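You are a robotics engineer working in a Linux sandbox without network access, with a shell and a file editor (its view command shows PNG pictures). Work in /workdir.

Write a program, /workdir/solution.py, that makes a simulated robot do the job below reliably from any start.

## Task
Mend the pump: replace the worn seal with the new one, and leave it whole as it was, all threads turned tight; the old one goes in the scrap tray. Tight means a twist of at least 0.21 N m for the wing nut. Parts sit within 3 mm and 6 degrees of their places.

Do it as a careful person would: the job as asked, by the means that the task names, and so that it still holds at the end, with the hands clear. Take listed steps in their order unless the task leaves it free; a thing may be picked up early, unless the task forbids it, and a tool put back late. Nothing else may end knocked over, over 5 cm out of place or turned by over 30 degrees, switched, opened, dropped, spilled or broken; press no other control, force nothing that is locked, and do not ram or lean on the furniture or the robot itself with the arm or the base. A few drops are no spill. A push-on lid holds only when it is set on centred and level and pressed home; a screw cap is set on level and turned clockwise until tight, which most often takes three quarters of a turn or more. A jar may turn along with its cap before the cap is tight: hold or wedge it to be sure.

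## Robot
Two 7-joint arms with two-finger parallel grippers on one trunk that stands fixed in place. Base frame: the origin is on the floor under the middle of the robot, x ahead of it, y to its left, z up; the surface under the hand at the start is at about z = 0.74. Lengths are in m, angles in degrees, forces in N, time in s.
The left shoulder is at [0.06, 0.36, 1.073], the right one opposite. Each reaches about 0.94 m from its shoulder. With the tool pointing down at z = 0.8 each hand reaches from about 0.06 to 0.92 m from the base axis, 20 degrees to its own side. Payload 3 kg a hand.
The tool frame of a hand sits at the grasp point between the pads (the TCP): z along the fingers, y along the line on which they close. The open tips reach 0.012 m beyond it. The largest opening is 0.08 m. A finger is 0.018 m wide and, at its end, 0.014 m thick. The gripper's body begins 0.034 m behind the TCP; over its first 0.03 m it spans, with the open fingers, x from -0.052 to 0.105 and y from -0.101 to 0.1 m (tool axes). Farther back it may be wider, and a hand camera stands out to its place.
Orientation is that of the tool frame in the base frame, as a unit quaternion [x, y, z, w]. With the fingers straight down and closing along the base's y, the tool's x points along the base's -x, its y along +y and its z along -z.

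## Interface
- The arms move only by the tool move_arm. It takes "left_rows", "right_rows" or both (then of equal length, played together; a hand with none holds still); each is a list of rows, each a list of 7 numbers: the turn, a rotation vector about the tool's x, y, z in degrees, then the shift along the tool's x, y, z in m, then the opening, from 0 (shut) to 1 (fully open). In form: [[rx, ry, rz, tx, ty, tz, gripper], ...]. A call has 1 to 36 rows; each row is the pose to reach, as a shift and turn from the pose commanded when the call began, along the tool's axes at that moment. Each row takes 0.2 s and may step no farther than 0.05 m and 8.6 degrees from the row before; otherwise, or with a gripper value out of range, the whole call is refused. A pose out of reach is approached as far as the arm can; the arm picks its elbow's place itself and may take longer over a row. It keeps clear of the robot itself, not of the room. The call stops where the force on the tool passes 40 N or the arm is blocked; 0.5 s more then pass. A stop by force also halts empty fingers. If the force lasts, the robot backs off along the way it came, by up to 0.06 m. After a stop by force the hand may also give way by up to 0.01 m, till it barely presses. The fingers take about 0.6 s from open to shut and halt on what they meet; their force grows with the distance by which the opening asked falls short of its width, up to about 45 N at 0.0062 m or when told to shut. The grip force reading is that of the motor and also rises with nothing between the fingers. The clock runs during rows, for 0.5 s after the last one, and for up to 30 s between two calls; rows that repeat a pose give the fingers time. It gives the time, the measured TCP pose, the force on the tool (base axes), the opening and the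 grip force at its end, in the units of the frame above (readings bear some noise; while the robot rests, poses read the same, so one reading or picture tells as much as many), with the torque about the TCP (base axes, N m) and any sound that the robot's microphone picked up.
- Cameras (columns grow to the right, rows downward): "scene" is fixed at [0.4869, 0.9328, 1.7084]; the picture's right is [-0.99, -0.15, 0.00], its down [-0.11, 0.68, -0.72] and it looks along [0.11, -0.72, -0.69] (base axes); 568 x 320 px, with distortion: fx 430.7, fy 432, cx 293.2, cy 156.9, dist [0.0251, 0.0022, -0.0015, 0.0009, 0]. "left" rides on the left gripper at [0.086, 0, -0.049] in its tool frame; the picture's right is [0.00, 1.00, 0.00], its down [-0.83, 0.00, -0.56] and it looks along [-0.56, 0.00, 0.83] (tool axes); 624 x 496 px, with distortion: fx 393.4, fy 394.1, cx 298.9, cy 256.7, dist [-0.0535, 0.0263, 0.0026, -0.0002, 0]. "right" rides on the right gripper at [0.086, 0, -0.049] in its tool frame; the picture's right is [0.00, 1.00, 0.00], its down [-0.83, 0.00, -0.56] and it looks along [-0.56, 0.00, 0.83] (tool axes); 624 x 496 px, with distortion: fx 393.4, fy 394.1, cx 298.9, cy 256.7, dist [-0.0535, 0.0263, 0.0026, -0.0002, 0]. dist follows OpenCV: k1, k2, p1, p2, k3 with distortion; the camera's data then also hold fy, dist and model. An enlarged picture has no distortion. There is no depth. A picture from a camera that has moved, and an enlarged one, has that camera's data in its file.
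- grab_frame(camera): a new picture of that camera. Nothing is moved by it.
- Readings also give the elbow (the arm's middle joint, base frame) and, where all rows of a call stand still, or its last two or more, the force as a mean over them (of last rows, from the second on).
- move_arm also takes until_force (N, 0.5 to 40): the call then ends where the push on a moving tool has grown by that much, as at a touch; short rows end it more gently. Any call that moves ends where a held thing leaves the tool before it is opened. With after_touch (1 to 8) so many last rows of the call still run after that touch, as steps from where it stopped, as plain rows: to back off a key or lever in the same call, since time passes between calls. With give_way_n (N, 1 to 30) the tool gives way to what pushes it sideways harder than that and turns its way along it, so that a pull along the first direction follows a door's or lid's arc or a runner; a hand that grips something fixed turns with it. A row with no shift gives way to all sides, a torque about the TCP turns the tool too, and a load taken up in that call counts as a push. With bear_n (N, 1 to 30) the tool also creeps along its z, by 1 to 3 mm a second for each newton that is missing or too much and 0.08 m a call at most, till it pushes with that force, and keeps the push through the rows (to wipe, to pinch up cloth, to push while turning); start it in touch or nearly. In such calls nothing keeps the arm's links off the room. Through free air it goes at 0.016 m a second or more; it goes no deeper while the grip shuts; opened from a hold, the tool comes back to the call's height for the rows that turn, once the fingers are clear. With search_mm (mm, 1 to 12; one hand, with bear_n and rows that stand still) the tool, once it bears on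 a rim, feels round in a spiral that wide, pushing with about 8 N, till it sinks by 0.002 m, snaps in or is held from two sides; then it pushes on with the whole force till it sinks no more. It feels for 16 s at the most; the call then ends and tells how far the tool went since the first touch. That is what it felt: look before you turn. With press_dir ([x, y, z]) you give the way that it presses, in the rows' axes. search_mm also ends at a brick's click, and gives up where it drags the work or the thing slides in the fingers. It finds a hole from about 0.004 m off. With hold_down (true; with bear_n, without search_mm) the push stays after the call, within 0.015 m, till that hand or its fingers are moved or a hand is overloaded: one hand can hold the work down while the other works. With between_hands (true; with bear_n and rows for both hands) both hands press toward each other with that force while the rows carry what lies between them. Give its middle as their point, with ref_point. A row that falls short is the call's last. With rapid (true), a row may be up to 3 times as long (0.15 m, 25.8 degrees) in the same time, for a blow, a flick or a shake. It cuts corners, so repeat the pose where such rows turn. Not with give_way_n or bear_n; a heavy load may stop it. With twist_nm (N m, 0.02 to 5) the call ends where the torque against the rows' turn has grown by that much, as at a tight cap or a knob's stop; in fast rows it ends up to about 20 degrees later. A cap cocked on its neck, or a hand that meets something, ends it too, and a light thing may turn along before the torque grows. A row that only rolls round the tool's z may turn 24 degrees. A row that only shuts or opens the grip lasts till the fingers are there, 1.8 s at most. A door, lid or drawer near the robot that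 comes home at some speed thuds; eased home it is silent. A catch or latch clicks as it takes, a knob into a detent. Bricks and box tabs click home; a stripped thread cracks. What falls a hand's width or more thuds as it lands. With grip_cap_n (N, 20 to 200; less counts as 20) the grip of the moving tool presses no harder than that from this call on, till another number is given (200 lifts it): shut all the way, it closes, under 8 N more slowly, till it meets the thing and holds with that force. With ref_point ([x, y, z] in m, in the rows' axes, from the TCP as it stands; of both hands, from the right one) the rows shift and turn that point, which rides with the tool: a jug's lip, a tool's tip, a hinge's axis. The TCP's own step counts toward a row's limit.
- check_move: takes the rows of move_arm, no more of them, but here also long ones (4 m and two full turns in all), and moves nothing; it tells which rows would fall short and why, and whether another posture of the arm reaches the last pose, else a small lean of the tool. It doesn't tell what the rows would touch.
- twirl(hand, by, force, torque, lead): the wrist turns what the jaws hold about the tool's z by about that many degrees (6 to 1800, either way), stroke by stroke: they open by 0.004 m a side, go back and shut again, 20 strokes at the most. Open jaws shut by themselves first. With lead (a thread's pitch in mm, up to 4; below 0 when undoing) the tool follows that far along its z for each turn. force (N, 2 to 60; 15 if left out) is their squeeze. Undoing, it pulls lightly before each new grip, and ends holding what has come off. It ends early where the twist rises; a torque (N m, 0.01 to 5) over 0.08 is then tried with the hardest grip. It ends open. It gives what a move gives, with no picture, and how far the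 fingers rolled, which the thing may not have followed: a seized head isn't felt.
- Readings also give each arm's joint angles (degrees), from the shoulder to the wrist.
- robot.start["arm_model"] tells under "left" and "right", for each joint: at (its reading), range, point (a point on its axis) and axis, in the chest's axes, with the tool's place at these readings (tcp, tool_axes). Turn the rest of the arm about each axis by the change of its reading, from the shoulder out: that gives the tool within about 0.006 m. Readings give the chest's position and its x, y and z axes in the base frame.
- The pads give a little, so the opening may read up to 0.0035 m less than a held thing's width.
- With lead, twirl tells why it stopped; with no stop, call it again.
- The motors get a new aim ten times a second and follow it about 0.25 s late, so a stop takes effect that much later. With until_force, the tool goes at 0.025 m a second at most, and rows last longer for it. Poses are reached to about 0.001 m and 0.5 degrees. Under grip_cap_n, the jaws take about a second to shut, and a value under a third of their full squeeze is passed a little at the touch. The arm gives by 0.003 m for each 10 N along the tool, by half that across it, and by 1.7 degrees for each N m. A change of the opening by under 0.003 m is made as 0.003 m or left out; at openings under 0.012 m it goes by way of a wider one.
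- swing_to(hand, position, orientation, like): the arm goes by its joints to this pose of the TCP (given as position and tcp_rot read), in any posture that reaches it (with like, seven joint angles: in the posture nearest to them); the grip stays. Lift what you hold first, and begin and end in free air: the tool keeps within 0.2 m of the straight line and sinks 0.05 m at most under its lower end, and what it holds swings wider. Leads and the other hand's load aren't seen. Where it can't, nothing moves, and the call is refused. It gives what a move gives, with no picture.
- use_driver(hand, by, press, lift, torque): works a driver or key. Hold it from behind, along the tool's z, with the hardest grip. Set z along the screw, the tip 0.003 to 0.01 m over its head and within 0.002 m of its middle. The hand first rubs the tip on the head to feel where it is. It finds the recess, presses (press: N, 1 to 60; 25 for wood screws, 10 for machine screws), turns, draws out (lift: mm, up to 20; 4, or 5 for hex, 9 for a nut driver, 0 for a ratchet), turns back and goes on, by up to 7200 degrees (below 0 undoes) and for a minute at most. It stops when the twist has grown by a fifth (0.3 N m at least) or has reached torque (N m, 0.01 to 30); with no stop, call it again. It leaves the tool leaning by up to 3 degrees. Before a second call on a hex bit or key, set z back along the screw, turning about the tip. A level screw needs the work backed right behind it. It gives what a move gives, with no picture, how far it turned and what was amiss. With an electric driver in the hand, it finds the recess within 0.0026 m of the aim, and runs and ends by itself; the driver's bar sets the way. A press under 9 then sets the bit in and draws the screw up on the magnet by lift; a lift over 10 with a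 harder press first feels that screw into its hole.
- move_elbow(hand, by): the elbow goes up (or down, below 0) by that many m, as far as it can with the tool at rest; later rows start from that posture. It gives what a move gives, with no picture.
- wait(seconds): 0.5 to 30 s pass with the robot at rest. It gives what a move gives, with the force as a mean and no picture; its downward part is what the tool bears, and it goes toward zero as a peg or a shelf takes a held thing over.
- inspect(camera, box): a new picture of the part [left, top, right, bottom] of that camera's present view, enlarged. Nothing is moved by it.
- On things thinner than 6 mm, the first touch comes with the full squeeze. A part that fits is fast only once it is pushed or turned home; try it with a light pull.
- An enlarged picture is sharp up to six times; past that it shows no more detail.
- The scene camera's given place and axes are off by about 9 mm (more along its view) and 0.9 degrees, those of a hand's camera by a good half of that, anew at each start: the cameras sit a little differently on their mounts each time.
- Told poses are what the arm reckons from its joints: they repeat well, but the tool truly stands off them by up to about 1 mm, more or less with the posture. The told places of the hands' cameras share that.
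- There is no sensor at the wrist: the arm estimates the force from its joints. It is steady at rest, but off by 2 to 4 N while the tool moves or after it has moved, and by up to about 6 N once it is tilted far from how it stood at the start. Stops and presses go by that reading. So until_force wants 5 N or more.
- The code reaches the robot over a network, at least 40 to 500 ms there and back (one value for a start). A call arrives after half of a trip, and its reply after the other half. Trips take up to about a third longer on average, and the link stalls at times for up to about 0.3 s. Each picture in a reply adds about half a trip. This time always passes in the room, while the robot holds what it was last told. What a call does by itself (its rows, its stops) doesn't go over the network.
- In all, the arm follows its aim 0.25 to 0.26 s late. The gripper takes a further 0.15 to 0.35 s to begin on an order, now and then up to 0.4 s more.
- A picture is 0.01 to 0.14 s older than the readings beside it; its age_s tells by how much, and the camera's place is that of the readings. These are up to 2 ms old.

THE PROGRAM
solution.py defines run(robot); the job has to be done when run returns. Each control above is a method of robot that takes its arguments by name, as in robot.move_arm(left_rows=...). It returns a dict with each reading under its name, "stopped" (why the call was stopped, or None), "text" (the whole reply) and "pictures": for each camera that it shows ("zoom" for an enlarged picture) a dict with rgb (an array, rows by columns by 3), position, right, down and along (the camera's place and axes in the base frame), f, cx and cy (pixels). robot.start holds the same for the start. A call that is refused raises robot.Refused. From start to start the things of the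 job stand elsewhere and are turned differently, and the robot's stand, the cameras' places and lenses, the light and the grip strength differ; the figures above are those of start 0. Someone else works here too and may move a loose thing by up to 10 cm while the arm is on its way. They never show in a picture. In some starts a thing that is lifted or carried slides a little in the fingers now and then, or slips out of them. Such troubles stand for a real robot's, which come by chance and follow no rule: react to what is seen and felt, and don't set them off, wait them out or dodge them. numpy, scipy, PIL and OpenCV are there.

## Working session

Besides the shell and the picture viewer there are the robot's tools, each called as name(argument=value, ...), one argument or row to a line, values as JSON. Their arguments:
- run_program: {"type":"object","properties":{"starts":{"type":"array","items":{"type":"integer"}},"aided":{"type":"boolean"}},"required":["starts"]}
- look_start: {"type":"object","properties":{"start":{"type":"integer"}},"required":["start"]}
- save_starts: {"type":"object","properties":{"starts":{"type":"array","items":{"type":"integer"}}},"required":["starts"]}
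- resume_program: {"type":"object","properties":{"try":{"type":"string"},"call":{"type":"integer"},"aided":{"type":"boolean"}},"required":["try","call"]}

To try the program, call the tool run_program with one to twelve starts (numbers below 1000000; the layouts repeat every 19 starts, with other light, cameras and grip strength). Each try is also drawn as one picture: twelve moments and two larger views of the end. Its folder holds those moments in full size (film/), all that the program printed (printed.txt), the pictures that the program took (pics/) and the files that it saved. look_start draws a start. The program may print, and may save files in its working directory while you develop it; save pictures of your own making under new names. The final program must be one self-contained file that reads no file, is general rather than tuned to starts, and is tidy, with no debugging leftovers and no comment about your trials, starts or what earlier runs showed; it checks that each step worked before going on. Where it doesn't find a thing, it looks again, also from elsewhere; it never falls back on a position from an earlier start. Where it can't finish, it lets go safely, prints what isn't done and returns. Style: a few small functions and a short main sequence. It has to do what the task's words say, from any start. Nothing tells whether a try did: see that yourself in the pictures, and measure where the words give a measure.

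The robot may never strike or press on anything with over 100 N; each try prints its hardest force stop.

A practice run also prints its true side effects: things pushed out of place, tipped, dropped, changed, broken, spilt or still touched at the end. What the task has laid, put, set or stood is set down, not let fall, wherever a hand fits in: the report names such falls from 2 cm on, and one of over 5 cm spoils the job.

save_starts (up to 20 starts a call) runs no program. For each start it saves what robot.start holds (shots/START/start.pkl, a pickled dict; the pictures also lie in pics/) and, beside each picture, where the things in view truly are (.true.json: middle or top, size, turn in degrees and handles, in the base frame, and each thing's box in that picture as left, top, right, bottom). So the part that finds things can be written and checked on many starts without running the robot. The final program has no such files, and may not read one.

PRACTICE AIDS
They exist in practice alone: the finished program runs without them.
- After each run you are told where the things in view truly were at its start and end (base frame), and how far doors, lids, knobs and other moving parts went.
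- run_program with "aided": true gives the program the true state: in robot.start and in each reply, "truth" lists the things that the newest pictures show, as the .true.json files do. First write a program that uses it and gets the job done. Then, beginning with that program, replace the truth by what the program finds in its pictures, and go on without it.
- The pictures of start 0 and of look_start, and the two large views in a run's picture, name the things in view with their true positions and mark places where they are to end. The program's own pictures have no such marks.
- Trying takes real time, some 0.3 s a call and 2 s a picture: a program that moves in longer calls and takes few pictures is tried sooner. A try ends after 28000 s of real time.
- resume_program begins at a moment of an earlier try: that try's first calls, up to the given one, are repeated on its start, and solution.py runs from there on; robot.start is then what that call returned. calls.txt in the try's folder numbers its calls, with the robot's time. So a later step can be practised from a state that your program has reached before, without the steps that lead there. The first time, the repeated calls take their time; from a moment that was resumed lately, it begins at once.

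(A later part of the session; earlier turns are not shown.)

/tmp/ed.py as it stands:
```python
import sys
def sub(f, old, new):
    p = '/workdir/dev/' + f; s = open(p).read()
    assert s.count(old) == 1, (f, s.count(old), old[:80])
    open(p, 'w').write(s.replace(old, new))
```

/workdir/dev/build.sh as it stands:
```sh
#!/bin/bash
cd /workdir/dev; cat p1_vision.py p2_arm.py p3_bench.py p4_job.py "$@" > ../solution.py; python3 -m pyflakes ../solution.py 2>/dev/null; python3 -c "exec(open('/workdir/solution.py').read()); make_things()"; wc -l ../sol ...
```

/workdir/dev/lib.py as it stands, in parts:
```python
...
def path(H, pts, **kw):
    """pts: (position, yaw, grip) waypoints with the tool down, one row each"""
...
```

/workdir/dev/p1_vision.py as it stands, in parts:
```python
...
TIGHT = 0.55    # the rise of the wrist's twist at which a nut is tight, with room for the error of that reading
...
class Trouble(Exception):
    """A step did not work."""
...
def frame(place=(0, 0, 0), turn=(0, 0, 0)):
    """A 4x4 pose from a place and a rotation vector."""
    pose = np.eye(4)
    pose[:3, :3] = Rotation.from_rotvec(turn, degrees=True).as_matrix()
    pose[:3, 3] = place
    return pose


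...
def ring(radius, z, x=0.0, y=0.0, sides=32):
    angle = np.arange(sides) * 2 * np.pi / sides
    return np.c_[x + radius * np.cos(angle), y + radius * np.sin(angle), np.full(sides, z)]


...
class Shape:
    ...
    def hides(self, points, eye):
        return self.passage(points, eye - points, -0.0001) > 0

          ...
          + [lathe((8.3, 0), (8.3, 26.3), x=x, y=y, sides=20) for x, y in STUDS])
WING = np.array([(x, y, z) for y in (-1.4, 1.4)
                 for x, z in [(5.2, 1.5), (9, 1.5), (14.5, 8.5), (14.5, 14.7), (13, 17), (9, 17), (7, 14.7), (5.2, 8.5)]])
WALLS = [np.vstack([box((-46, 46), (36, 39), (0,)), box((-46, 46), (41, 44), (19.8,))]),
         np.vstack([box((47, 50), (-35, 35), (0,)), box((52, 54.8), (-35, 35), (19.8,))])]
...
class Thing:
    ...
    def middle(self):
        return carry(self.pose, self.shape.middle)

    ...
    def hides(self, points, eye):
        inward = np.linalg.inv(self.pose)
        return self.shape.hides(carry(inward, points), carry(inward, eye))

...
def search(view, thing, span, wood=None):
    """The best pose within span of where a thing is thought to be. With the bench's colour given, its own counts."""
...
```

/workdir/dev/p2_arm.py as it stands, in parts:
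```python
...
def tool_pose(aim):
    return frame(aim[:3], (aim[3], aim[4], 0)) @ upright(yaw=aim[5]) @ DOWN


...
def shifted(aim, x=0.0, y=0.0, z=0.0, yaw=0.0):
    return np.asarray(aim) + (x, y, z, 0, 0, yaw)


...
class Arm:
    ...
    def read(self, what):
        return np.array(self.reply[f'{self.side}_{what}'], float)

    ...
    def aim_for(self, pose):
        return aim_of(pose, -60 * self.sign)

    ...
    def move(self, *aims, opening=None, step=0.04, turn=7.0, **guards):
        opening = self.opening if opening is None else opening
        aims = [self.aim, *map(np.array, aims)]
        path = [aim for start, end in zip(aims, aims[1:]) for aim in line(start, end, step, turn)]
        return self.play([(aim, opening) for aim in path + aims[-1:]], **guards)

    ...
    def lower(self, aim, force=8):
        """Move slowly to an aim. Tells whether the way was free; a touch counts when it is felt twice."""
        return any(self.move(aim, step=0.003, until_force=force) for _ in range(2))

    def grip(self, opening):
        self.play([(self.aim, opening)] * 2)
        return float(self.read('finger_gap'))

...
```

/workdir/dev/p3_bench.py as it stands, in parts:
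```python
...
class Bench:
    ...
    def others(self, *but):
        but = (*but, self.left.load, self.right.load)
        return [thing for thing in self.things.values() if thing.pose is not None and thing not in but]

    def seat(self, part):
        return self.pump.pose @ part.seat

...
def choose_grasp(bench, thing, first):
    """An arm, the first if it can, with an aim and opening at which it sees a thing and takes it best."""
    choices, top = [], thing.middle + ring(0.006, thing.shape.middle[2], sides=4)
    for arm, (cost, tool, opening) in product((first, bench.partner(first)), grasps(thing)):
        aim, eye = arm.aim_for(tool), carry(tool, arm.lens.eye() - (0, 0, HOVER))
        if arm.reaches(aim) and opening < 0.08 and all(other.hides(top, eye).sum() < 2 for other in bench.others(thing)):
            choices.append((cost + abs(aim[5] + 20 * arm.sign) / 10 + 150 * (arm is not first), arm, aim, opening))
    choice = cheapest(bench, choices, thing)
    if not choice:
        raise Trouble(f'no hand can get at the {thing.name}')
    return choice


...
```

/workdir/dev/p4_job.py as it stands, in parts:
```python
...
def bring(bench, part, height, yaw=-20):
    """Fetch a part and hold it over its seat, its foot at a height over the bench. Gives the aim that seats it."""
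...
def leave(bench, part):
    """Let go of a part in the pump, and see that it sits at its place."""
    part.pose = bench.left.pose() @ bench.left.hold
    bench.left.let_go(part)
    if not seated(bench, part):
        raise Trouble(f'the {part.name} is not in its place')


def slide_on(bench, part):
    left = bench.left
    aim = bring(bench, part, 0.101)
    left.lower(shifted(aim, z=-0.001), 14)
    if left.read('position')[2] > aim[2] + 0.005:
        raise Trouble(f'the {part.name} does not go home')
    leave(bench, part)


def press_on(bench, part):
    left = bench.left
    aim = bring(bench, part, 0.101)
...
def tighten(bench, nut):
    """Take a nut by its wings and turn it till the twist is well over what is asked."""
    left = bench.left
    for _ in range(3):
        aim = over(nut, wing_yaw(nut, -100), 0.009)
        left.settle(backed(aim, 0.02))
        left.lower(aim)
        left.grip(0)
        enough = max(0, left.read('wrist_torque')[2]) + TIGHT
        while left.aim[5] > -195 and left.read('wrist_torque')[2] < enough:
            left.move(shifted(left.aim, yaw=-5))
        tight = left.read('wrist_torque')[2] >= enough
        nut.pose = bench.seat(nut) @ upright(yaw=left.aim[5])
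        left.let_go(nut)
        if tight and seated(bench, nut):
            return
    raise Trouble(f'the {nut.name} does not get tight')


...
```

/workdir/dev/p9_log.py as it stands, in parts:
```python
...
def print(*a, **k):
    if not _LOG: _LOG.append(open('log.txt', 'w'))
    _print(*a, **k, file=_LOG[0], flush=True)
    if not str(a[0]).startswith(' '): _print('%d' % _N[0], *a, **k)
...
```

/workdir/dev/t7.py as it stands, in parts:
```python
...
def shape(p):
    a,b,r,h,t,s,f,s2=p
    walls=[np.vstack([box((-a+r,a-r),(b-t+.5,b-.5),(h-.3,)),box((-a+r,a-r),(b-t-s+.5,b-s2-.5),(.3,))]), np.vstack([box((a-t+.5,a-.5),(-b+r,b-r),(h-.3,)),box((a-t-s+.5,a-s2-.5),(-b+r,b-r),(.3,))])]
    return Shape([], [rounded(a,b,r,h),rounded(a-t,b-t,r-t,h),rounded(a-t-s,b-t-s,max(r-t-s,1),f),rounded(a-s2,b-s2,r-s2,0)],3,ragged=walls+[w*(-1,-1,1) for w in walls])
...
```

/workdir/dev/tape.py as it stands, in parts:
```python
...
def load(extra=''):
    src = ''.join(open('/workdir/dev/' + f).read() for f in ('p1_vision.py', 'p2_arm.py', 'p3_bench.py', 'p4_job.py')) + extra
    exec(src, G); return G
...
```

```bash
cd /workdir/runs; awk '$1+0>=340' 042_start409/log.txt | cut -c1-200
```

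```text
    340 spot wing nut 2 span 0.004 agree 0.60 [0.7034 0.0145 0.818 ] yaw 50.5 tilt 0 moved [-0.2  0.4  0. ] TRUE [0.703, 0.014, 0.826] yaw 51.0 tilt 0
  341 887s l settle<tighten n2 [0.703  0.0144 0.8612] [ 0.  -0.1 50.3] F [0.4, -0.9, 0.7] Tz -0.03 gap 0.0172  
  342 swing err [-0.3 -0.   0.2] 
  343 890s l lower<tighten n8 [0.7032 0.0143 0.8414] [ 0.  -0.1 50.2] F [0.3, 0.2, 2.1] Tz 0.01 gap 0.0172  
  344 892s l grip<tighten n2 [0.7037 0.0139 0.841 ] [-0.1 -0.2 50.7] F [2.7, -1.6, 1.5] Tz 0.27 gap 0.002  
  345 893s l tighten<screw_on n2 [0.7037 0.0139 0.841 ] [-0.  -0.3 46.3] F [-1.5, -2.6, 1.7] Tz 0.21 gap 0.0023  
  346 894s l tighten<screw_on n2 [0.7037 0.0139 0.841 ] [-0.1 -0.1 41.2] F [-0.4, -1.6, 2.2] Tz 0.45 gap 0.0023  
  347 895s l tighten<screw_on n2 [0.7037 0.0139 0.841 ] [-0.1 -0.1 36.5] F [0.0, -1.0, 1.5] Tz 0.51 gap 0.0023  
  348 896s l tighten<screw_on n2 [0.7037 0.0139 0.841 ] [-0.1 -0.1 31.6] F [-0.3, -1.4, 1.9] Tz 0.49 gap 0.0023  
  349 897s l tighten<screw_on n2 [0.7037 0.0139 0.841 ] [-0.1 -0.1 26.3] F [1.0, -1.8, 1.8] Tz 0.55 gap 0.0027  
  350 898s l tighten<screw_on n2 [0.7037 0.014  0.8411] [-0.1 -0.2 21.7] F [-0.3, -2.6, 1.5] Tz 0.64 gap 0.0035  
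  351 899s l tighten<screw_on n2 [0.7039 0.0139 0.8414] [ 0.1  0.  16.4] F [-0.5, -3.7, 1.7] Tz 0.45 gap 0.0047  
  352 900s l tighten<screw_on n2 [0.704  0.0139 0.8414] [ 0.  -0.1 11.5] F [2.4, -1.9, 0.3] Tz 0.61 gap 0.0055  
  353 902s l tighten<screw_on n2 [0.7039 0.0139 0.8415] [-0.1 -0.2  6.9] F [1.4, -1.3, 0.8] Tz 0.56 gap 0.0062  
  354 903s l tighten<screw_on n2 [0.704  0.0139 0.8415] [ 0.  -0.1  1.6] F [3.6, -2.4, 3.3] Tz 0.75 gap 0.0074  
  355 904s l tighten<screw_on n2 [0.7038 0.0138 0.8415] [-0.1 -0.2 -3.1] F [3.5, -1.7, 0.2] Tz 0.72 gap 0.0082  
  356 905s l tighten<screw_on n2 [0.7039 0.0138 0.8416] [ 0.   0.  -8.4] F [1.8, -2.5, 1.1] Tz 0.61 gap 0.009  
  357 906s l tighten<screw_on n2 [0.704  0.0139 0.8416] [ -0.1  -0.2 -13.1] F [5.0, -2.4, 0.5] Tz 0.67 gap 0.0097  
  358 907s l tighten<screw_on n2 [0.7038 0.0139 0.8416] [ -0.3  -0.2 -18.2] F [2.2, -0.5, 1.7] Tz 0.76 gap 0.0105  
  359 908s l tighten<screw_on n2 [0.7038 0.0139 0.8416] [ -0.1  -0.1 -23. ] F [0.0, -2.9, 2.1] Tz 0.87 gap 0.0113  
  360 910s l grip<let_go n2 [0.7039 0.0139 0.8416] [ -0.1  -0.1 -23.1] F [-0.7, 0.3, 0.6] Tz 0.01 gap 0.0168  
  361 912s l let_go<tighten n3 [0.7034 0.0147 0.8914] [ -0.1  -0.1 -24.4] F [0.2, -0.7, 0.5] Tz -0.1 gap 0.0168  
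    362 spot wing nut 2 span 0.004 agree 0.68 [0.704 0.014 0.818] yaw 4.8 tilt 0 moved [ 0.3 -0.1  0. ] TRUE [0.703, 0.014, 0.826] yaw 5.0 tilt 0
    362 grasp wing nut 1 [0.5461 0.1002 0.74  ] yaw 160.2 tilt 0 left [  0.5461   0.1002   0.754   -0.      -0.     -19.8291] opening 0.0222
  363 916s l travel<take n8 [0.5457 0.1004 0.8045] [  0.2  -0.  -19.9] F [-0.8, -0.2, 0.6] Tz -0.08 gap 0.0226  
    364 spot wing nut 1 span 0.008 agree 0.59 [0.5463 0.1005 0.74  ] yaw 160.3 tilt 0 moved [0.3 0.3 0. ] TRUE [0.546, 0.1, 0.748] yaw -20.0 tilt 0
  365 918s l settle<take n2 [0.5464 0.1004 0.7761] [  0.3  -0.1 -19.9] F [0.8, 0.7, 1.8] Tz -0.18 gap 0.0226  
  366 swing err [-0.  -0.4  0.2] 
  367 922s l lower<take n9 [0.5464 0.101  0.7541] [  0.2   0.1 -19.9] F [0.4, 0.1, 1.3] Tz 0.01 gap 0.0226  
  368 923s l grip<take n2 [0.5464 0.101  0.7543] [  0.2   0.1 -19.9] F [0.5, 0.2, 1.4] Tz 0.01 gap 0.0113  
  369 924s l pick<fetch n3 [0.5467 0.1008 0.7792] [  0.2   0.1 -19.8] F [0.9, 0.1, -0.4] Tz -0.08 gap 0.0113  
  370 929s l travel<bring n18 [0.7041 0.1064 0.8523] [ 0.1 -0.1 79.6] F [-0.2, -0.1, 0.1] Tz -0.14 gap 0.0113  
    371 held wing nut 1 agree 0.54 [-0.      0.0002  0.0145] yaw -0.6 tilt 180 TRUE [0.704, 0.106, 0.846] yaw 80.0 tilt 0
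    371 hold changed [ 0.   -0.17 -0.48] yaw 0.6
  372 931s l settle<bring n2 [0.7041 0.1065 0.8523] [ 0.1 -0.1 80.2] F [-0.9, 0.3, 0.1] Tz -0.09 gap 0.0113  
  373 swing err [ 0.1 -0.1 -0.2] 
  374 934s l lower<screw_on n6 [0.7036 0.1065 0.8385] [ 0.1 -0.1 80.2] F [0.2, 0.2, -0.2] Tz 0.08 gap 0.0113  
  375 936s l comes_along<screw_on n9 [0.7036 0.1061 0.8378] [  0.2  -0.  -99.1] F [3.5, -0.9, -9.5] Tz 0.19 gap 0.0113  
  376 941s l run_down<screw_on n15 [0.7036 0.1065 0.8377] [-0.1 -0.1 80.3] F [0.1, -1.1, 1.0] Tz -0.08 gap 0.0113  
  377 943s l run_down<screw_on n8 [0.7037 0.1061 0.8371] [  0.1   0.1 -99.7] F [-0.6, -0.9, 1.1] Tz -0.04 gap 0.0113  
  378 948s l run_down<screw_on n15 [0.7037 0.1066 0.8376] [ 0.   0.  80.3] F [0.2, 0.9, 0.8] Tz -0.09 gap 0.0113  
  379 950s l run_down<screw_on n8 [0.7037 0.1061 0.837 ] [  0.    0.  -99.8] F [-0.6, -2.2, 0.4] Tz -0.11 gap 0.0113  
  380 955s l run_down<screw_on n15 [0.7037 0.1064 0.8367] [-0.2  0.3 80.3] F [-1.4, 1.5, 0.0] Tz -0.15 gap 0.0113  
  381 958s l run_down<screw_on n8 [0.7038 0.1063 0.8364] [  0.1   0.1 -99.9] F [1.0, 0.3, 0.3] Tz -0.03 gap 0.0113  
  382 962s l run_down<screw_on n15 [0.7039 0.1067 0.8364] [ 0.   0.2 80.3] F [0.2, -0.4, 2.2] Tz 0.1 gap 0.0113  
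  383 965s l run_down<screw_on n8 [0.7038 0.106  0.8359] [  0.2  -0.1 -99.8] F [0.4, -1.6, 0.9] Tz 0.05 gap 0.0113  
  384 970s l run_down<screw_on n15 [0.704  0.1073 0.8365] [-0.1  0.1 80.2] F [1.0, -0.3, 0.1] Tz -0.14 gap 0.0109  
  385 972s l run_down<screw_on n8 [0.7036 0.1055 0.8362] [  0.1  -0.2 -99.8] F [1.2, -2.2, 0.9] Tz 0.03 gap 0.0109  
  386 977s l run_down<screw_on n15 [0.7036 0.1062 0.8361] [ 0.   0.2 80.4] F [-1.2, 1.2, 3.0] Tz -0.03 gap 0.0109  
  387 979s l run_down<screw_on n8 [0.7036 0.1063 0.8356] [  0.1  -0.2 -99.7] F [0.1, 0.1, 1.2] Tz -0.08 gap 0.0109  
  388 984s l run_down<screw_on n15 [0.7037 0.1065 0.8357] [ 0.2  0.1 80.2] F [0.0, 1.1, 0.6] Tz 0.02 gap 0.0109  
  389 986s l run_down<screw_on n8 [0.7038 0.1062 0.8352] [  0.1  -0.2 -99.7] F [-0.8, 0.3, 2.9] Tz 0.13 gap 0.0109  
  390 991s l run_down<screw_on n15 [0.7038 0.1069 0.8347] [ 0.1 -0.2 80.3] F [0.8, 0.1, 0.6] Tz -0.01 gap 0.0113  
  391 994s l run_down<screw_on n8 [0.7035 0.1058 0.834 ] [   0.2   -0.  -100. ] F [-0.2, -3.8, 1.2] Tz -0.05 gap 0.0113  
  392 998s l run_down<screw_on n15 [0.7038 0.1068 0.8346] [-0.2  0.  80.2] F [-0.4, 0.2, 2.8] Tz -0.1 gap 0.0109  
  393 1001s l run_down<screw_on n8 [0.7037 0.1059 0.8341] [ -0.1   0.1 -99.8] F [0.9, 0.2, 1.4] Tz -0.03 gap 0.0109  
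  394 1006s l run_down<screw_on n15 [0.7037 0.1063 0.834 ] [ 0.2 -0.  80.3] F [0.1, 0.2, 1.5] Tz -0.08 gap 0.0109  
  395 1008s l run_down<screw_on n8 [0.7037 0.1064 0.8336] [  0.1  -0.1 -99.9] F [1.3, 0.6, 1.6] Tz -0.05 gap 0.0109  
  396 1013s l run_down<screw_on n15 [0.7036 0.1067 0.8327] [-0.2  0.  80. ] F [2.9, -0.4, 0.8] Tz -0.06 gap 0.0113  
  397 1016s l run_down<screw_on n8 [0.7036 0.1063 0.8322] [ -0.2   0.  -99.7] F [0.1, -0.7, 0.4] Tz 0.0 gap 0.0113  
  398 1020s l run_down<screw_on n15 [0.7036 0.1066 0.8324] [ 0.1  0.1 80.3] F [-0.9, 1.2, 0.6] Tz -0.07 gap 0.0113  
  399 1021s l run_down<screw_on n8 [0.7036 0.1064 0.8325] [ 0.1  0.1 62.3] F [-1.2, -0.1, 1.5] Tz 0.16 gap 0.0113  stopped in row 3 (left hand): the torque grew by the amount asked; the commanded pose
  400 1023s l grip<let_go n2 [0.7036 0.1065 0.8325] [ 0.1 -0.1 61.7] F [-0.6, 0.8, 1.6] Tz 0.01 gap 0.0172  
  401 1024s l let_go<leave n3 [0.704  0.1063 0.8829] [ 0.1 -0.1 61.7] F [0.2, 0.1, -0.6] Tz -0.22 gap 0.0172  
    402 spot wing nut 1 span 0.004 agree 0.56 [0.7035 0.1065 0.818 ] yaw -115.0 tilt 0 moved [-0.3 -0.1  0. ] TRUE [0.703, 0.106, 0.826] yaw 66.0 tilt 0
  403 1026s l settle<tighten n2 [0.7031 0.1064 0.8611] [ 0.2 -0.  64.6] F [-0.2, -0.3, 1.4] Tz 0.05 gap 0.0172  
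  404 swing err [-0.3 -0.   0.2] 
  405 1030s l lower<tighten n8 [0.7032 0.1063 0.8411] [ 0.2 -0.  65.1] F [1.0, 1.3, 1.5] Tz -0.03 gap 0.0172  
  406 1031s l grip<tighten n2 [0.7035 0.1062 0.8413] [ 0.1 -0.1 65.3] F [1.9, 0.3, 2.1] Tz -0.04 gap 0.002  
  407 1032s l tighten<screw_on n2 [0.7035 0.1062 0.8413] [ 0.2 -0.  60.5] F [0.0, -0.5, 2.5] Tz 0.43 gap 0.0023  
  408 1033s l tighten<screw_on n2 [0.7035 0.1062 0.8413] [ 0.1 -0.1 55.8] F [0.4, 1.1, 1.9] Tz 0.44 gap 0.0023  
  409 1034s l tighten<screw_on n2 [0.7035 0.1062 0.8413] [ 0.  -0.1 50.9] F [0.7, -0.1, 1.8] Tz 0.53 gap 0.0023  
  410 1036s l tighten<screw_on n2 [0.7035 0.1062 0.8413] [ 0.  -0.1 45.9] F [0.3, 0.0, 1.4] Tz 0.55 gap 0.0027  
  411 1037s l grip<let_go n2 [0.7035 0.1062 0.8412] [ 0.  -0.1 44.9] F [0.5, 0.6, 1.3] Tz 0.02 gap 0.0168  
  412 1038s l let_go<tighten n3 [0.7035 0.1061 0.8914] [ 0.2 -0.2 44.9] F [0.0, -0.5, -0.3] Tz 0.05 gap 0.0168  
    413 spot wing nut 1 span 0.004 agree 0.64 [0.7036 0.1063 0.818 ] yaw 48.2 tilt 0 moved [-0.2 -0.3  0. ] TRUE [0.703, 0.106, 0.826] yaw 49.0 tilt 0
  414 1044s l travel<withdraw n16 [0.3602 0.4198 1.0794] [-0.1 -0.1  0. ] F [1.4, -0.6, 1.3] Tz -0.1 gap 0.0168  
  415 1045s r travel<withdraw n4 [ 0.36   -0.42    1.0797] [0.2 0.1 0.2] F [-0.7, -0.5, 0.6] Tz -0.04 gap 0.0331  
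```

```bash
cd /workdir/runs; python3 - <<'EOF'
import re,glob,numpy as np
rows=[]
for f in sorted(glob.glob('04[02]_start*/log.txt')):
    L=open(f).read().split('\n'); seq=None
    for i,l in enumerate(L):
        m=re.search(r'(grip<tighten|tighten<screw_on).*\[ *[-\d.]+ +[-\d.]+ +([-\d.]+) *\] F .* Tz ([-\d.]+) gap ([\d.]+)',l)
        if m:
            if m[1]=='grip<tighten': seq=[]; rows.append((f[:12],seq))
            seq.append((float(m[2]),float(m[3]),float(m[4])))
for f,s in rows:
    print(f,' '.join('%.2f/%.1f'%(t,g*1000) for y,t,g in s[:9]), '... n=%d'%len(s) if len(s)>9 else '')
EOF
```

```text
040_start380 -0.03/2.2 0.44/2.2 0.47/2.2 0.48/2.5 0.59/2.5 
040_start380 0.01/2.2 0.53/2.2 0.62/2.2 
040_start380 0.15/2.2 0.36/2.2 0.48/2.2 0.50/2.2 0.60/2.2 0.62/2.5 0.65/2.5 0.72/2.9 
040_start385 -0.20/2.1 0.44/2.1 0.52/2.4 0.56/2.7 
040_start385 -0.22/2.1 0.27/2.1 0.36/2.1 0.48/2.1 0.56/2.1 
040_start385 -0.19/2.1 0.19/2.1 0.32/2.1 0.37/2.1 0.44/2.1 0.50/2.4 0.49/2.7 0.64/3.0 
040_start387 -0.04/2.2 0.50/2.4 0.59/2.4 
040_start387 0.07/2.2 0.37/2.2 0.39/2.2 0.46/2.4 0.61/2.4 0.64/3.0 
040_start387 0.09/2.2 0.41/2.2 0.47/2.2 0.50/2.4 0.46/2.4 0.59/2.7 0.58/3.0 0.61/4.3 0.73/5.1 
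040_start388 0.01/2.0 0.49/2.2 0.64/2.2 
040_start388 0.32/2.0 0.53/2.0 0.64/2.2 0.67/2.2 0.69/2.2 0.81/2.4 0.76/2.8 0.90/3.4 
040_start388 0.12/2.0 0.25/2.0 0.30/2.0 0.32/2.0 0.44/2.0 0.64/2.0 0.60/2.0 0.58/2.2 0.51/2.2 ... n=10
040_start389 0.23/2.1 0.53/2.3 0.66/2.3 0.65/2.3 0.69/3.0 0.76/3.0 0.86/4.1 
040_start389 0.13/2.1 0.64/2.8 0.68/3.7 
040_start389 0.16/2.3 0.57/2.3 0.73/2.3 
040_start390 0.00/2.1 0.35/2.1 0.45/2.2 0.51/2.2 0.62/2.3 
040_start390 0.07/2.0 0.23/2.1 0.36/2.1 0.43/2.2 0.46/2.3 0.62/2.6 0.60/2.7 0.48/3.4 0.61/4.4 ... n=11
040_start391 -0.02/2.0 0.48/2.0 0.59/2.2 
040_start391 0.21/2.0 0.49/2.0 0.51/2.2 0.66/2.2 0.70/2.2 0.66/2.2 0.85/2.4 
040_start391 0.01/2.0 0.51/2.0 0.34/2.0 0.51/2.0 0.57/2.2 
040_start392 0.05/2.2 0.43/2.2 0.36/2.2 0.45/2.2 0.48/2.4 0.44/2.6 0.52/3.3 0.63/4.2 
040_start392 -0.03/2.2 0.42/2.2 0.29/2.2 0.43/2.2 0.62/2.2 
040_start392 -0.03/2.2 0.32/2.2 0.48/2.2 0.58/2.2 
040_start393 0.29/2.2 0.46/2.2 0.64/2.2 0.68/2.2 0.74/2.5 0.65/2.8 0.75/3.6 0.89/4.5 
040_start393 0.05/2.0 0.64/2.2 
040_start393 -0.02/2.0 0.59/2.2 
040_start394 0.05/1.9 0.36/2.2 0.37/2.2 0.35/2.2 0.46/2.6 0.58/2.9 0.35/3.5 0.44/4.5 0.51/5.4 ... n=10
040_start394 -0.03/2.2 0.25/2.2 0.25/2.2 0.41/2.2 0.64/2.6 
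040_start394 -0.14/1.9 0.34/2.6 0.34/2.9 0.57/3.2 
040_start396 0.14/2.1 0.57/2.2 0.62/2.3 0.71/2.6 
040_start396 0.14/2.1 0.55/2.1 0.55/2.2 0.68/2.3 0.82/2.5 
040_start396 0.17/2.1 0.56/2.2 0.61/2.2 0.61/2.3 0.78/2.4 
040_start398 0.02/1.9 0.36/2.2 0.43/2.2 0.53/2.2 0.60/2.2 
040_start398 -0.15/1.9 0.55/2.2 
040_start398 -0.15/1.9 0.36/2.2 0.29/2.2 0.44/2.2 0.45/2.2 0.65/2.2 
042_start400 0.12/2.2 0.55/2.2 0.68/2.5 
042_start400 -0.02/2.2 0.44/2.2 0.56/2.2 
042_start400 0.06/2.2 0.31/2.2 0.46/2.2 0.60/2.2 0.58/2.5 0.67/2.8 
042_start401 0.43/2.1 0.50/2.2 0.58/2.2 0.79/2.2 0.79/2.2 0.83/2.7 0.98/2.8 
042_start401 0.01/2.1 0.65/2.2 
042_start401 0.13/2.0 0.58/2.1 0.66/2.1 0.70/2.2 
042_start402 -0.17/2.1 0.27/2.2 0.36/2.2 0.38/2.2 0.45/2.7 0.49/3.0 0.40/3.7 0.47/4.8 0.49/5.7 ... n=12
042_start402 -0.23/2.2 0.14/2.2 0.28/2.2 0.42/2.2 0.34/2.4 0.44/2.9 0.56/3.0 
042_start402 -0.07/2.1 0.23/2.2 0.22/2.2 0.43/2.2 0.48/2.5 0.37/2.9 0.57/3.4 
042_start403 -0.13/2.0 0.28/2.3 0.52/2.3 0.62/2.6 
042_start403 0.19/2.0 0.25/2.3 0.38/2.3 0.43/2.3 0.52/2.6 0.55/2.6 0.62/3.6 0.60/4.6 0.69/5.6 ... n=13
042_start403 0.10/2.0 0.54/2.3 0.55/2.6 0.60/3.0 0.55/4.0 0.62/5.0 0.68/5.9 
042_start404 -0.02/2.0 0.26/2.0 0.40/2.0 0.52/2.2 0.58/2.2 
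042_start404 -0.03/2.0 0.51/2.0 0.56/2.2 
042_start404 -0.05/2.0 0.41/2.0 0.43/2.0 0.61/2.2 
042_start405 0.16/2.0 0.37/2.0 0.32/2.2 0.53/2.2 0.55/2.2 0.55/2.7 0.57/2.7 0.55/4.0 0.72/5.0 
042_start405 -0.08/2.0 0.60/2.2 
042_start405 -0.04/2.0 0.41/2.2 0.33/2.2 0.42/2.2 0.44/2.2 0.77/2.7 
042_start406 -0.17/2.2 0.17/2.2 0.22/2.2 0.32/2.2 0.30/2.2 0.56/2.8 
042_start406 -0.06/1.9 0.15/2.2 0.37/2.2 0.40/2.2 0.46/2.2 0.53/2.5 0.77/2.5 
042_start406 -0.20/1.9 0.36/2.2 0.38/2.2 0.40/2.2 0.44/2.2 0.44/2.5 0.60/2.8 
042_start407 0.20/2.1 0.63/2.2 0.59/2.2 0.63/2.3 0.59/2.6 0.62/2.7 0.79/3.7 
042_start407 0.21/2.1 0.80/2.4 
042_start407 0.14/2.1 0.50/2.2 0.64/2.2 0.71/2.3 
042_start408 0.08/1.9 0.63/2.1 
042_start408 0.08/1.9 0.48/1.9 0.51/2.1 0.51/2.1 0.75/2.2 
042_start408 -0.03/1.9 0.36/2.1 0.64/2.1 
042_start409 -0.07/2.0 0.42/2.3 0.48/2.7 0.39/2.7 0.45/3.9 0.52/5.1 0.45/5.9 0.52/6.6 0.56/7.4 
042_start409 0.27/2.0 0.21/2.3 0.45/2.3 0.51/2.3 0.49/2.3 0.55/2.7 0.64/3.5 0.45/4.7 0.61/5.5 ... n=16
042_start409 -0.04/2.0 0.43/2.3 0.44/2.3 0.53/2.3 0.55/2.7 
042_start410 -0.06/1.9 0.52/2.6 0.68/3.2 
042_start410 -0.27/2.2 0.23/2.2 0.20/2.2 0.45/2.6 0.51/2.9 0.66/3.5 
042_start410 0.04/2.2 0.44/2.2 0.53/2.2 0.54/2.2 0.62/2.2 
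042_start411 0.00/2.0 0.49/2.0 0.28/2.0 0.46/2.0 0.52/2.3 0.61/2.3 
042_start411 0.05/2.0 0.34/2.0 0.36/2.0 0.48/2.0 0.51/2.0 0.56/2.3 0.66/2.3 
042_start411 0.11/2.0 0.42/2.0 0.35/2.0 0.56/2.0 0.56/2.3 0.65/2.3 0.63/2.3 0.77/2.6 
```

```bash
cd /workdir/dev; cat > /tmp/e1.py <<'EOF'
import sys; sys.path.insert(0,'/tmp')
from ed import sub
sub('p4_job.py', '''    """Take a nut by its wings and turn it till the twist is well over what is asked."""
''', '''    """Take a nut by its wings and turn it till the twist is well over what is asked, or prises the fingers apart."""
''')
sub('p4_job.py', '''        left.grip(0)
        enough = max(0, left.read('wrist_torque')[2]) + TIGHT
        while left.aim[5] > -195 and left.read('wrist_torque')[2] < enough:
            left.move(shifted(left.aim, yaw=-5))
        tight = left.read('wrist_torque')[2] >= enough
''', '''        prised, tight = left.grip(0) + 0.0012, False
        enough = max(0, left.read('wrist_torque')[2]) + TIGHT
        while left.aim[5] > -195 and not tight:
            left.move(shifted(left.aim, yaw=-5))
            tight = left.read('wrist_torque')[2] > enough or left.read('finger_gap') > prised
''')
sub('p4_job.py', '''def slide_on(bench, part):
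    left = bench.left
    aim = bring(bench, part, 0.101)
    left.lower(shifted(aim, z=-0.001), 14)
    if left.read('position')[2] > aim[2] + 0.005:
        raise Trouble(f'the {part.name} does not go home')
    leave(bench, part)
''', '''def slide_on(bench, part):
    """Lower a part onto its seat. Where it catches on an edge, try a little to each side."""
    left = bench.left
    aim = bring(bench, part, 0.101)
    for shift in (*ring(0.0008, 0, sides=5), (0, 0, 0)):
        left.lower(shifted(aim, *left.aim[:2] - aim[:2], -0.001), 14)
        if left.read('position')[2] < aim[2] + 0.005:
            return leave(bench, part)
        left.move(shifted(aim, *shift[:2], left.aim[2] - aim[2] + 0.002))
    raise Trouble(f'the {part.name} does not go home')
''')
EOF
python3 /tmp/e1.py; grep -n "def slide_on" -A 12 p4_job.py
```

```text
233:def slide_on(bench, part):
234-    """Lower a part onto its seat. Where it catches on an edge, try a little to each side."""
235-    left = bench.left
236-    aim = bring(bench, part, 0.101)
237-    for shift in (*ring(0.0008, 0, sides=5), (0, 0, 0)):
238-        left.lower(shifted(aim, *left.aim[:2] - aim[:2], -0.001), 14)
239-        if left.read('position')[2] < aim[2] + 0.005:
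240-            return leave(bench, part)
241-        left.move(shifted(aim, *shift[:2], left.aim[2] - aim[2] + 0.002))
242-    raise Trouble(f'the {part.name} does not go home')
243-
244-
245-def press_on(bench, part):
```

```bash
cd /workdir/dev; cat > /tmp/e1.py <<'EOF'
import sys; sys.path.insert(0,'/tmp')
from ed import sub
sub('p4_job.py', '''    for shift in (*ring(0.0008, 0, sides=5), (0, 0, 0)):
        left.lower(shifted(aim, *left.aim[:2] - aim[:2], -0.001), 14)
        if left.read('position')[2] < aim[2] + 0.005:
            return leave(bench, part)
        left.move(shifted(aim, *shift[:2], left.aim[2] - aim[2] + 0.002))
''', '''    for x, y, _ in ((0, 0, 0), *ring(0.0008, 0, sides=5)):
        left.move(shifted(aim, x, y, left.aim[2] - aim[2] + 0.001))
        left.lower(shifted(aim, x, y, -0.001), 14)
        if left.read('position')[2] < aim[2] + 0.005:
            return leave(bench, part)
''')
EOF
python3 /tmp/e1.py; ./build.sh p9_log.py inj.py; awk 'length>120' ../solution.py | head -30
```

```text
1373 ../solution.py
                 for x, z in [(5.2, 1.5), (9, 1.5), (14.5, 8.5), (14.5, 14.7), (13, 17), (9, 17), (7, 14.7), (5.2, 8.5)]])
        return points, pixels + (offsets[best + 1] + fine * reach / 16)[:, None] * normals, normals, strength[each, best]
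        if arm.reaches(aim) and opening < 0.08 and all(other.hides(top, eye).sum() < 2 for other in bench.others(thing)):
        rocks = [tool_pose(left.aim) @ pivot @ frame(turn=(turn, 0, 0)) @ np.linalg.inv(pivot) for turn in (angle, -angle)]
                if key.endswith('rows') and (np.shape(k[key]) != np.shape(k0.get(key)) or np.abs((np.array(k[key]) - k0[key]) * [1, 1, 1, 1000, 1000, 1000, 10]).max() > 0.3): print('  !! replay differs at', _N[0] + 1)
            r = {**r, 'pictures': {c: {**p, 'rgb': cv2.imdecode(p['rgb'], 1)} for c, p in r.get('pictures', {}).items()}}
        _pk.dump((name, k, {**r, 'pictures': {c: {**p, 'rgb': cv2.imencode('.png', np.asarray(p['rgb']))[1]} for c, p in (r.get('pictures') or {}).items()}}), self.out); self.out.flush()
    if not _RNG: _RNG.append(np.random.default_rng(int(np.asarray(robot.start['pictures']['left']['rgb'])[::7, ::7].sum())))
    print('inject %s at row %d of %d' % (arm.load.name, at, len(k[key])), np.round(r[arm.side + '_position'], 3), r.get('heard') or '')
        print('  %d %.0fs %s %s n%d' % (_N[0], r['clock'], s[0], '<'.join(names), len(k[s + '_rows'])), np.array(r[s + '_position']), aim_of(P, -60 if s == 'left' else 60)[3:].round(1), 'F', r[s + '_wrist_force'], 'Tz', r[s + '_wrist_torque'][2], 'gap', r[s + '_finger_gap'], r.get('heard') or '', (r['stopped'] or '')[:110])
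        print('  %d swing err' % _N[0], ((np.array(r[k['hand'] + '_position']) - k['position']) * 1000).round(1), r['stopped'] or '')
    print('    %d spot %s span %.3f agree %.2f' % (_N[0], thing.name, span, r[0]), _p(r[1]), 'moved', ((r[1][:3, 3] - thing.pose[:3, 3]) * 1000).round(1), _T(thing.name, r[1]))
    print('    %d' % _N[0], 'calib' if calibrate else 'confirm ' + thing.name, _p(p), *(('mount', views[0].mount[:3, 3] * 1000, turn_of(views[0].mount)) if calibrate else ()), np.round([v.agreement(thing.shape, p) for v in views], 2), '' if calibrate else _T(thing.name, p))
    print('    %d scan %s span %.2f %s tiles %d:' % (_N[0], thing.name, span, 'askew' * askew, _N[0] - n - 1), *('%.2f %s;' % (v.agreement(f.shape, f.pose), _p(f.pose)) for f, v in r))
    print('found %s' % thing.name, (thing.middle * 1000).round(), 'tilt %.0f' % tilt_of(thing.pose), 'in %d calls' % (_N[0] - n), _T(thing.name, thing.pose))
    if free == (1, 2): print('    %d held %s agree %.2f' % (_N[0], thing.name, r[0]), _p(r[1]), _T(thing.name, _TRUTH['tool']))
    c = [t for t in _TRUTH.get('t', []) if 'centre' in t and name.rstrip(' 123') in t['name'] and not (name == 'impeller' and 'retainer' in t['name'])]
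INJECT = {'wing nut': (.25, 2), 'casing': (.3, 1), 'retainer': (.5, 2), 'impeller': (.4, 1), 'worn seal': (.6, 2), 'new seal': (.6, 2)}
```

```bash
cd /workdir/dev; cat > /tmp/e1.py <<'EOF'
import sys; sys.path.insert(0,'/tmp')
from ed import sub
sub('p1_vision.py', '''WING = np.array([(x, y, z) for y in (-1.4, 1.4)
                 for x, z in [(5.2, 1.5), (9, 1.5), (14.5, 8.5), (14.5, 14.7), (13, 17), (9, 17), (7, 14.7), (5.2, 8.5)]])
''', '''WING = np.array([(x, y, z) for y in (-1.4, 1.4) for x, z in
                 [(5.2, 1.5), (9, 1.5), (14.5, 8.5), (14.5, 14.7), (13, 17), (9, 17), (7, 14.7), (5.2, 8.5)]])
''')
sub('p1_vision.py', '''        return points, pixels + (offsets[best + 1] + fine * reach / 16)[:, None] * normals, normals, strength[each, best]
''', '''        targets = pixels + (offsets[best + 1] + fine * reach / 16)[:, None] * normals
        return points, targets, normals, strength[each, best]
''')
sub('p3_bench.py', '''    choices, top = [], thing.middle + ring(0.006, thing.shape.middle[2], sides=4)
''', '''    choices, others, top = [], bench.others(thing), thing.middle + ring(0.006, thing.shape.middle[2], sides=4)
''')
sub('p3_bench.py', '''all(other.hides(top, eye).sum() < 2 for other in bench.others(thing)):''', '''all(other.hides(top, eye).sum() < 2 for other in others):''')
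sub('p4_job.py', '''        rocks = [tool_pose(left.aim) @ pivot @ frame(turn=(turn, 0, 0)) @ np.linalg.inv(pivot) for turn in (angle, -angle)]
        left.move(*map(left.aim_for, rocks), left.aim, turn=4)
''', '''        rocks = [pivot @ frame(turn=(turn, 0, 0)) @ np.linalg.inv(pivot) for turn in (angle, -angle)]
        left.move(*(left.aim_for(tool_pose(left.aim) @ rock) for rock in rocks), left.aim, turn=4)
''')
EOF
python3 /tmp/e1.py; ./build.sh p9_log.py inj.py; cat p1_vision.py p2_arm.py p3_bench.py p4_job.py | awk 'length>120'
```

```text
1374 ../solution.py
```

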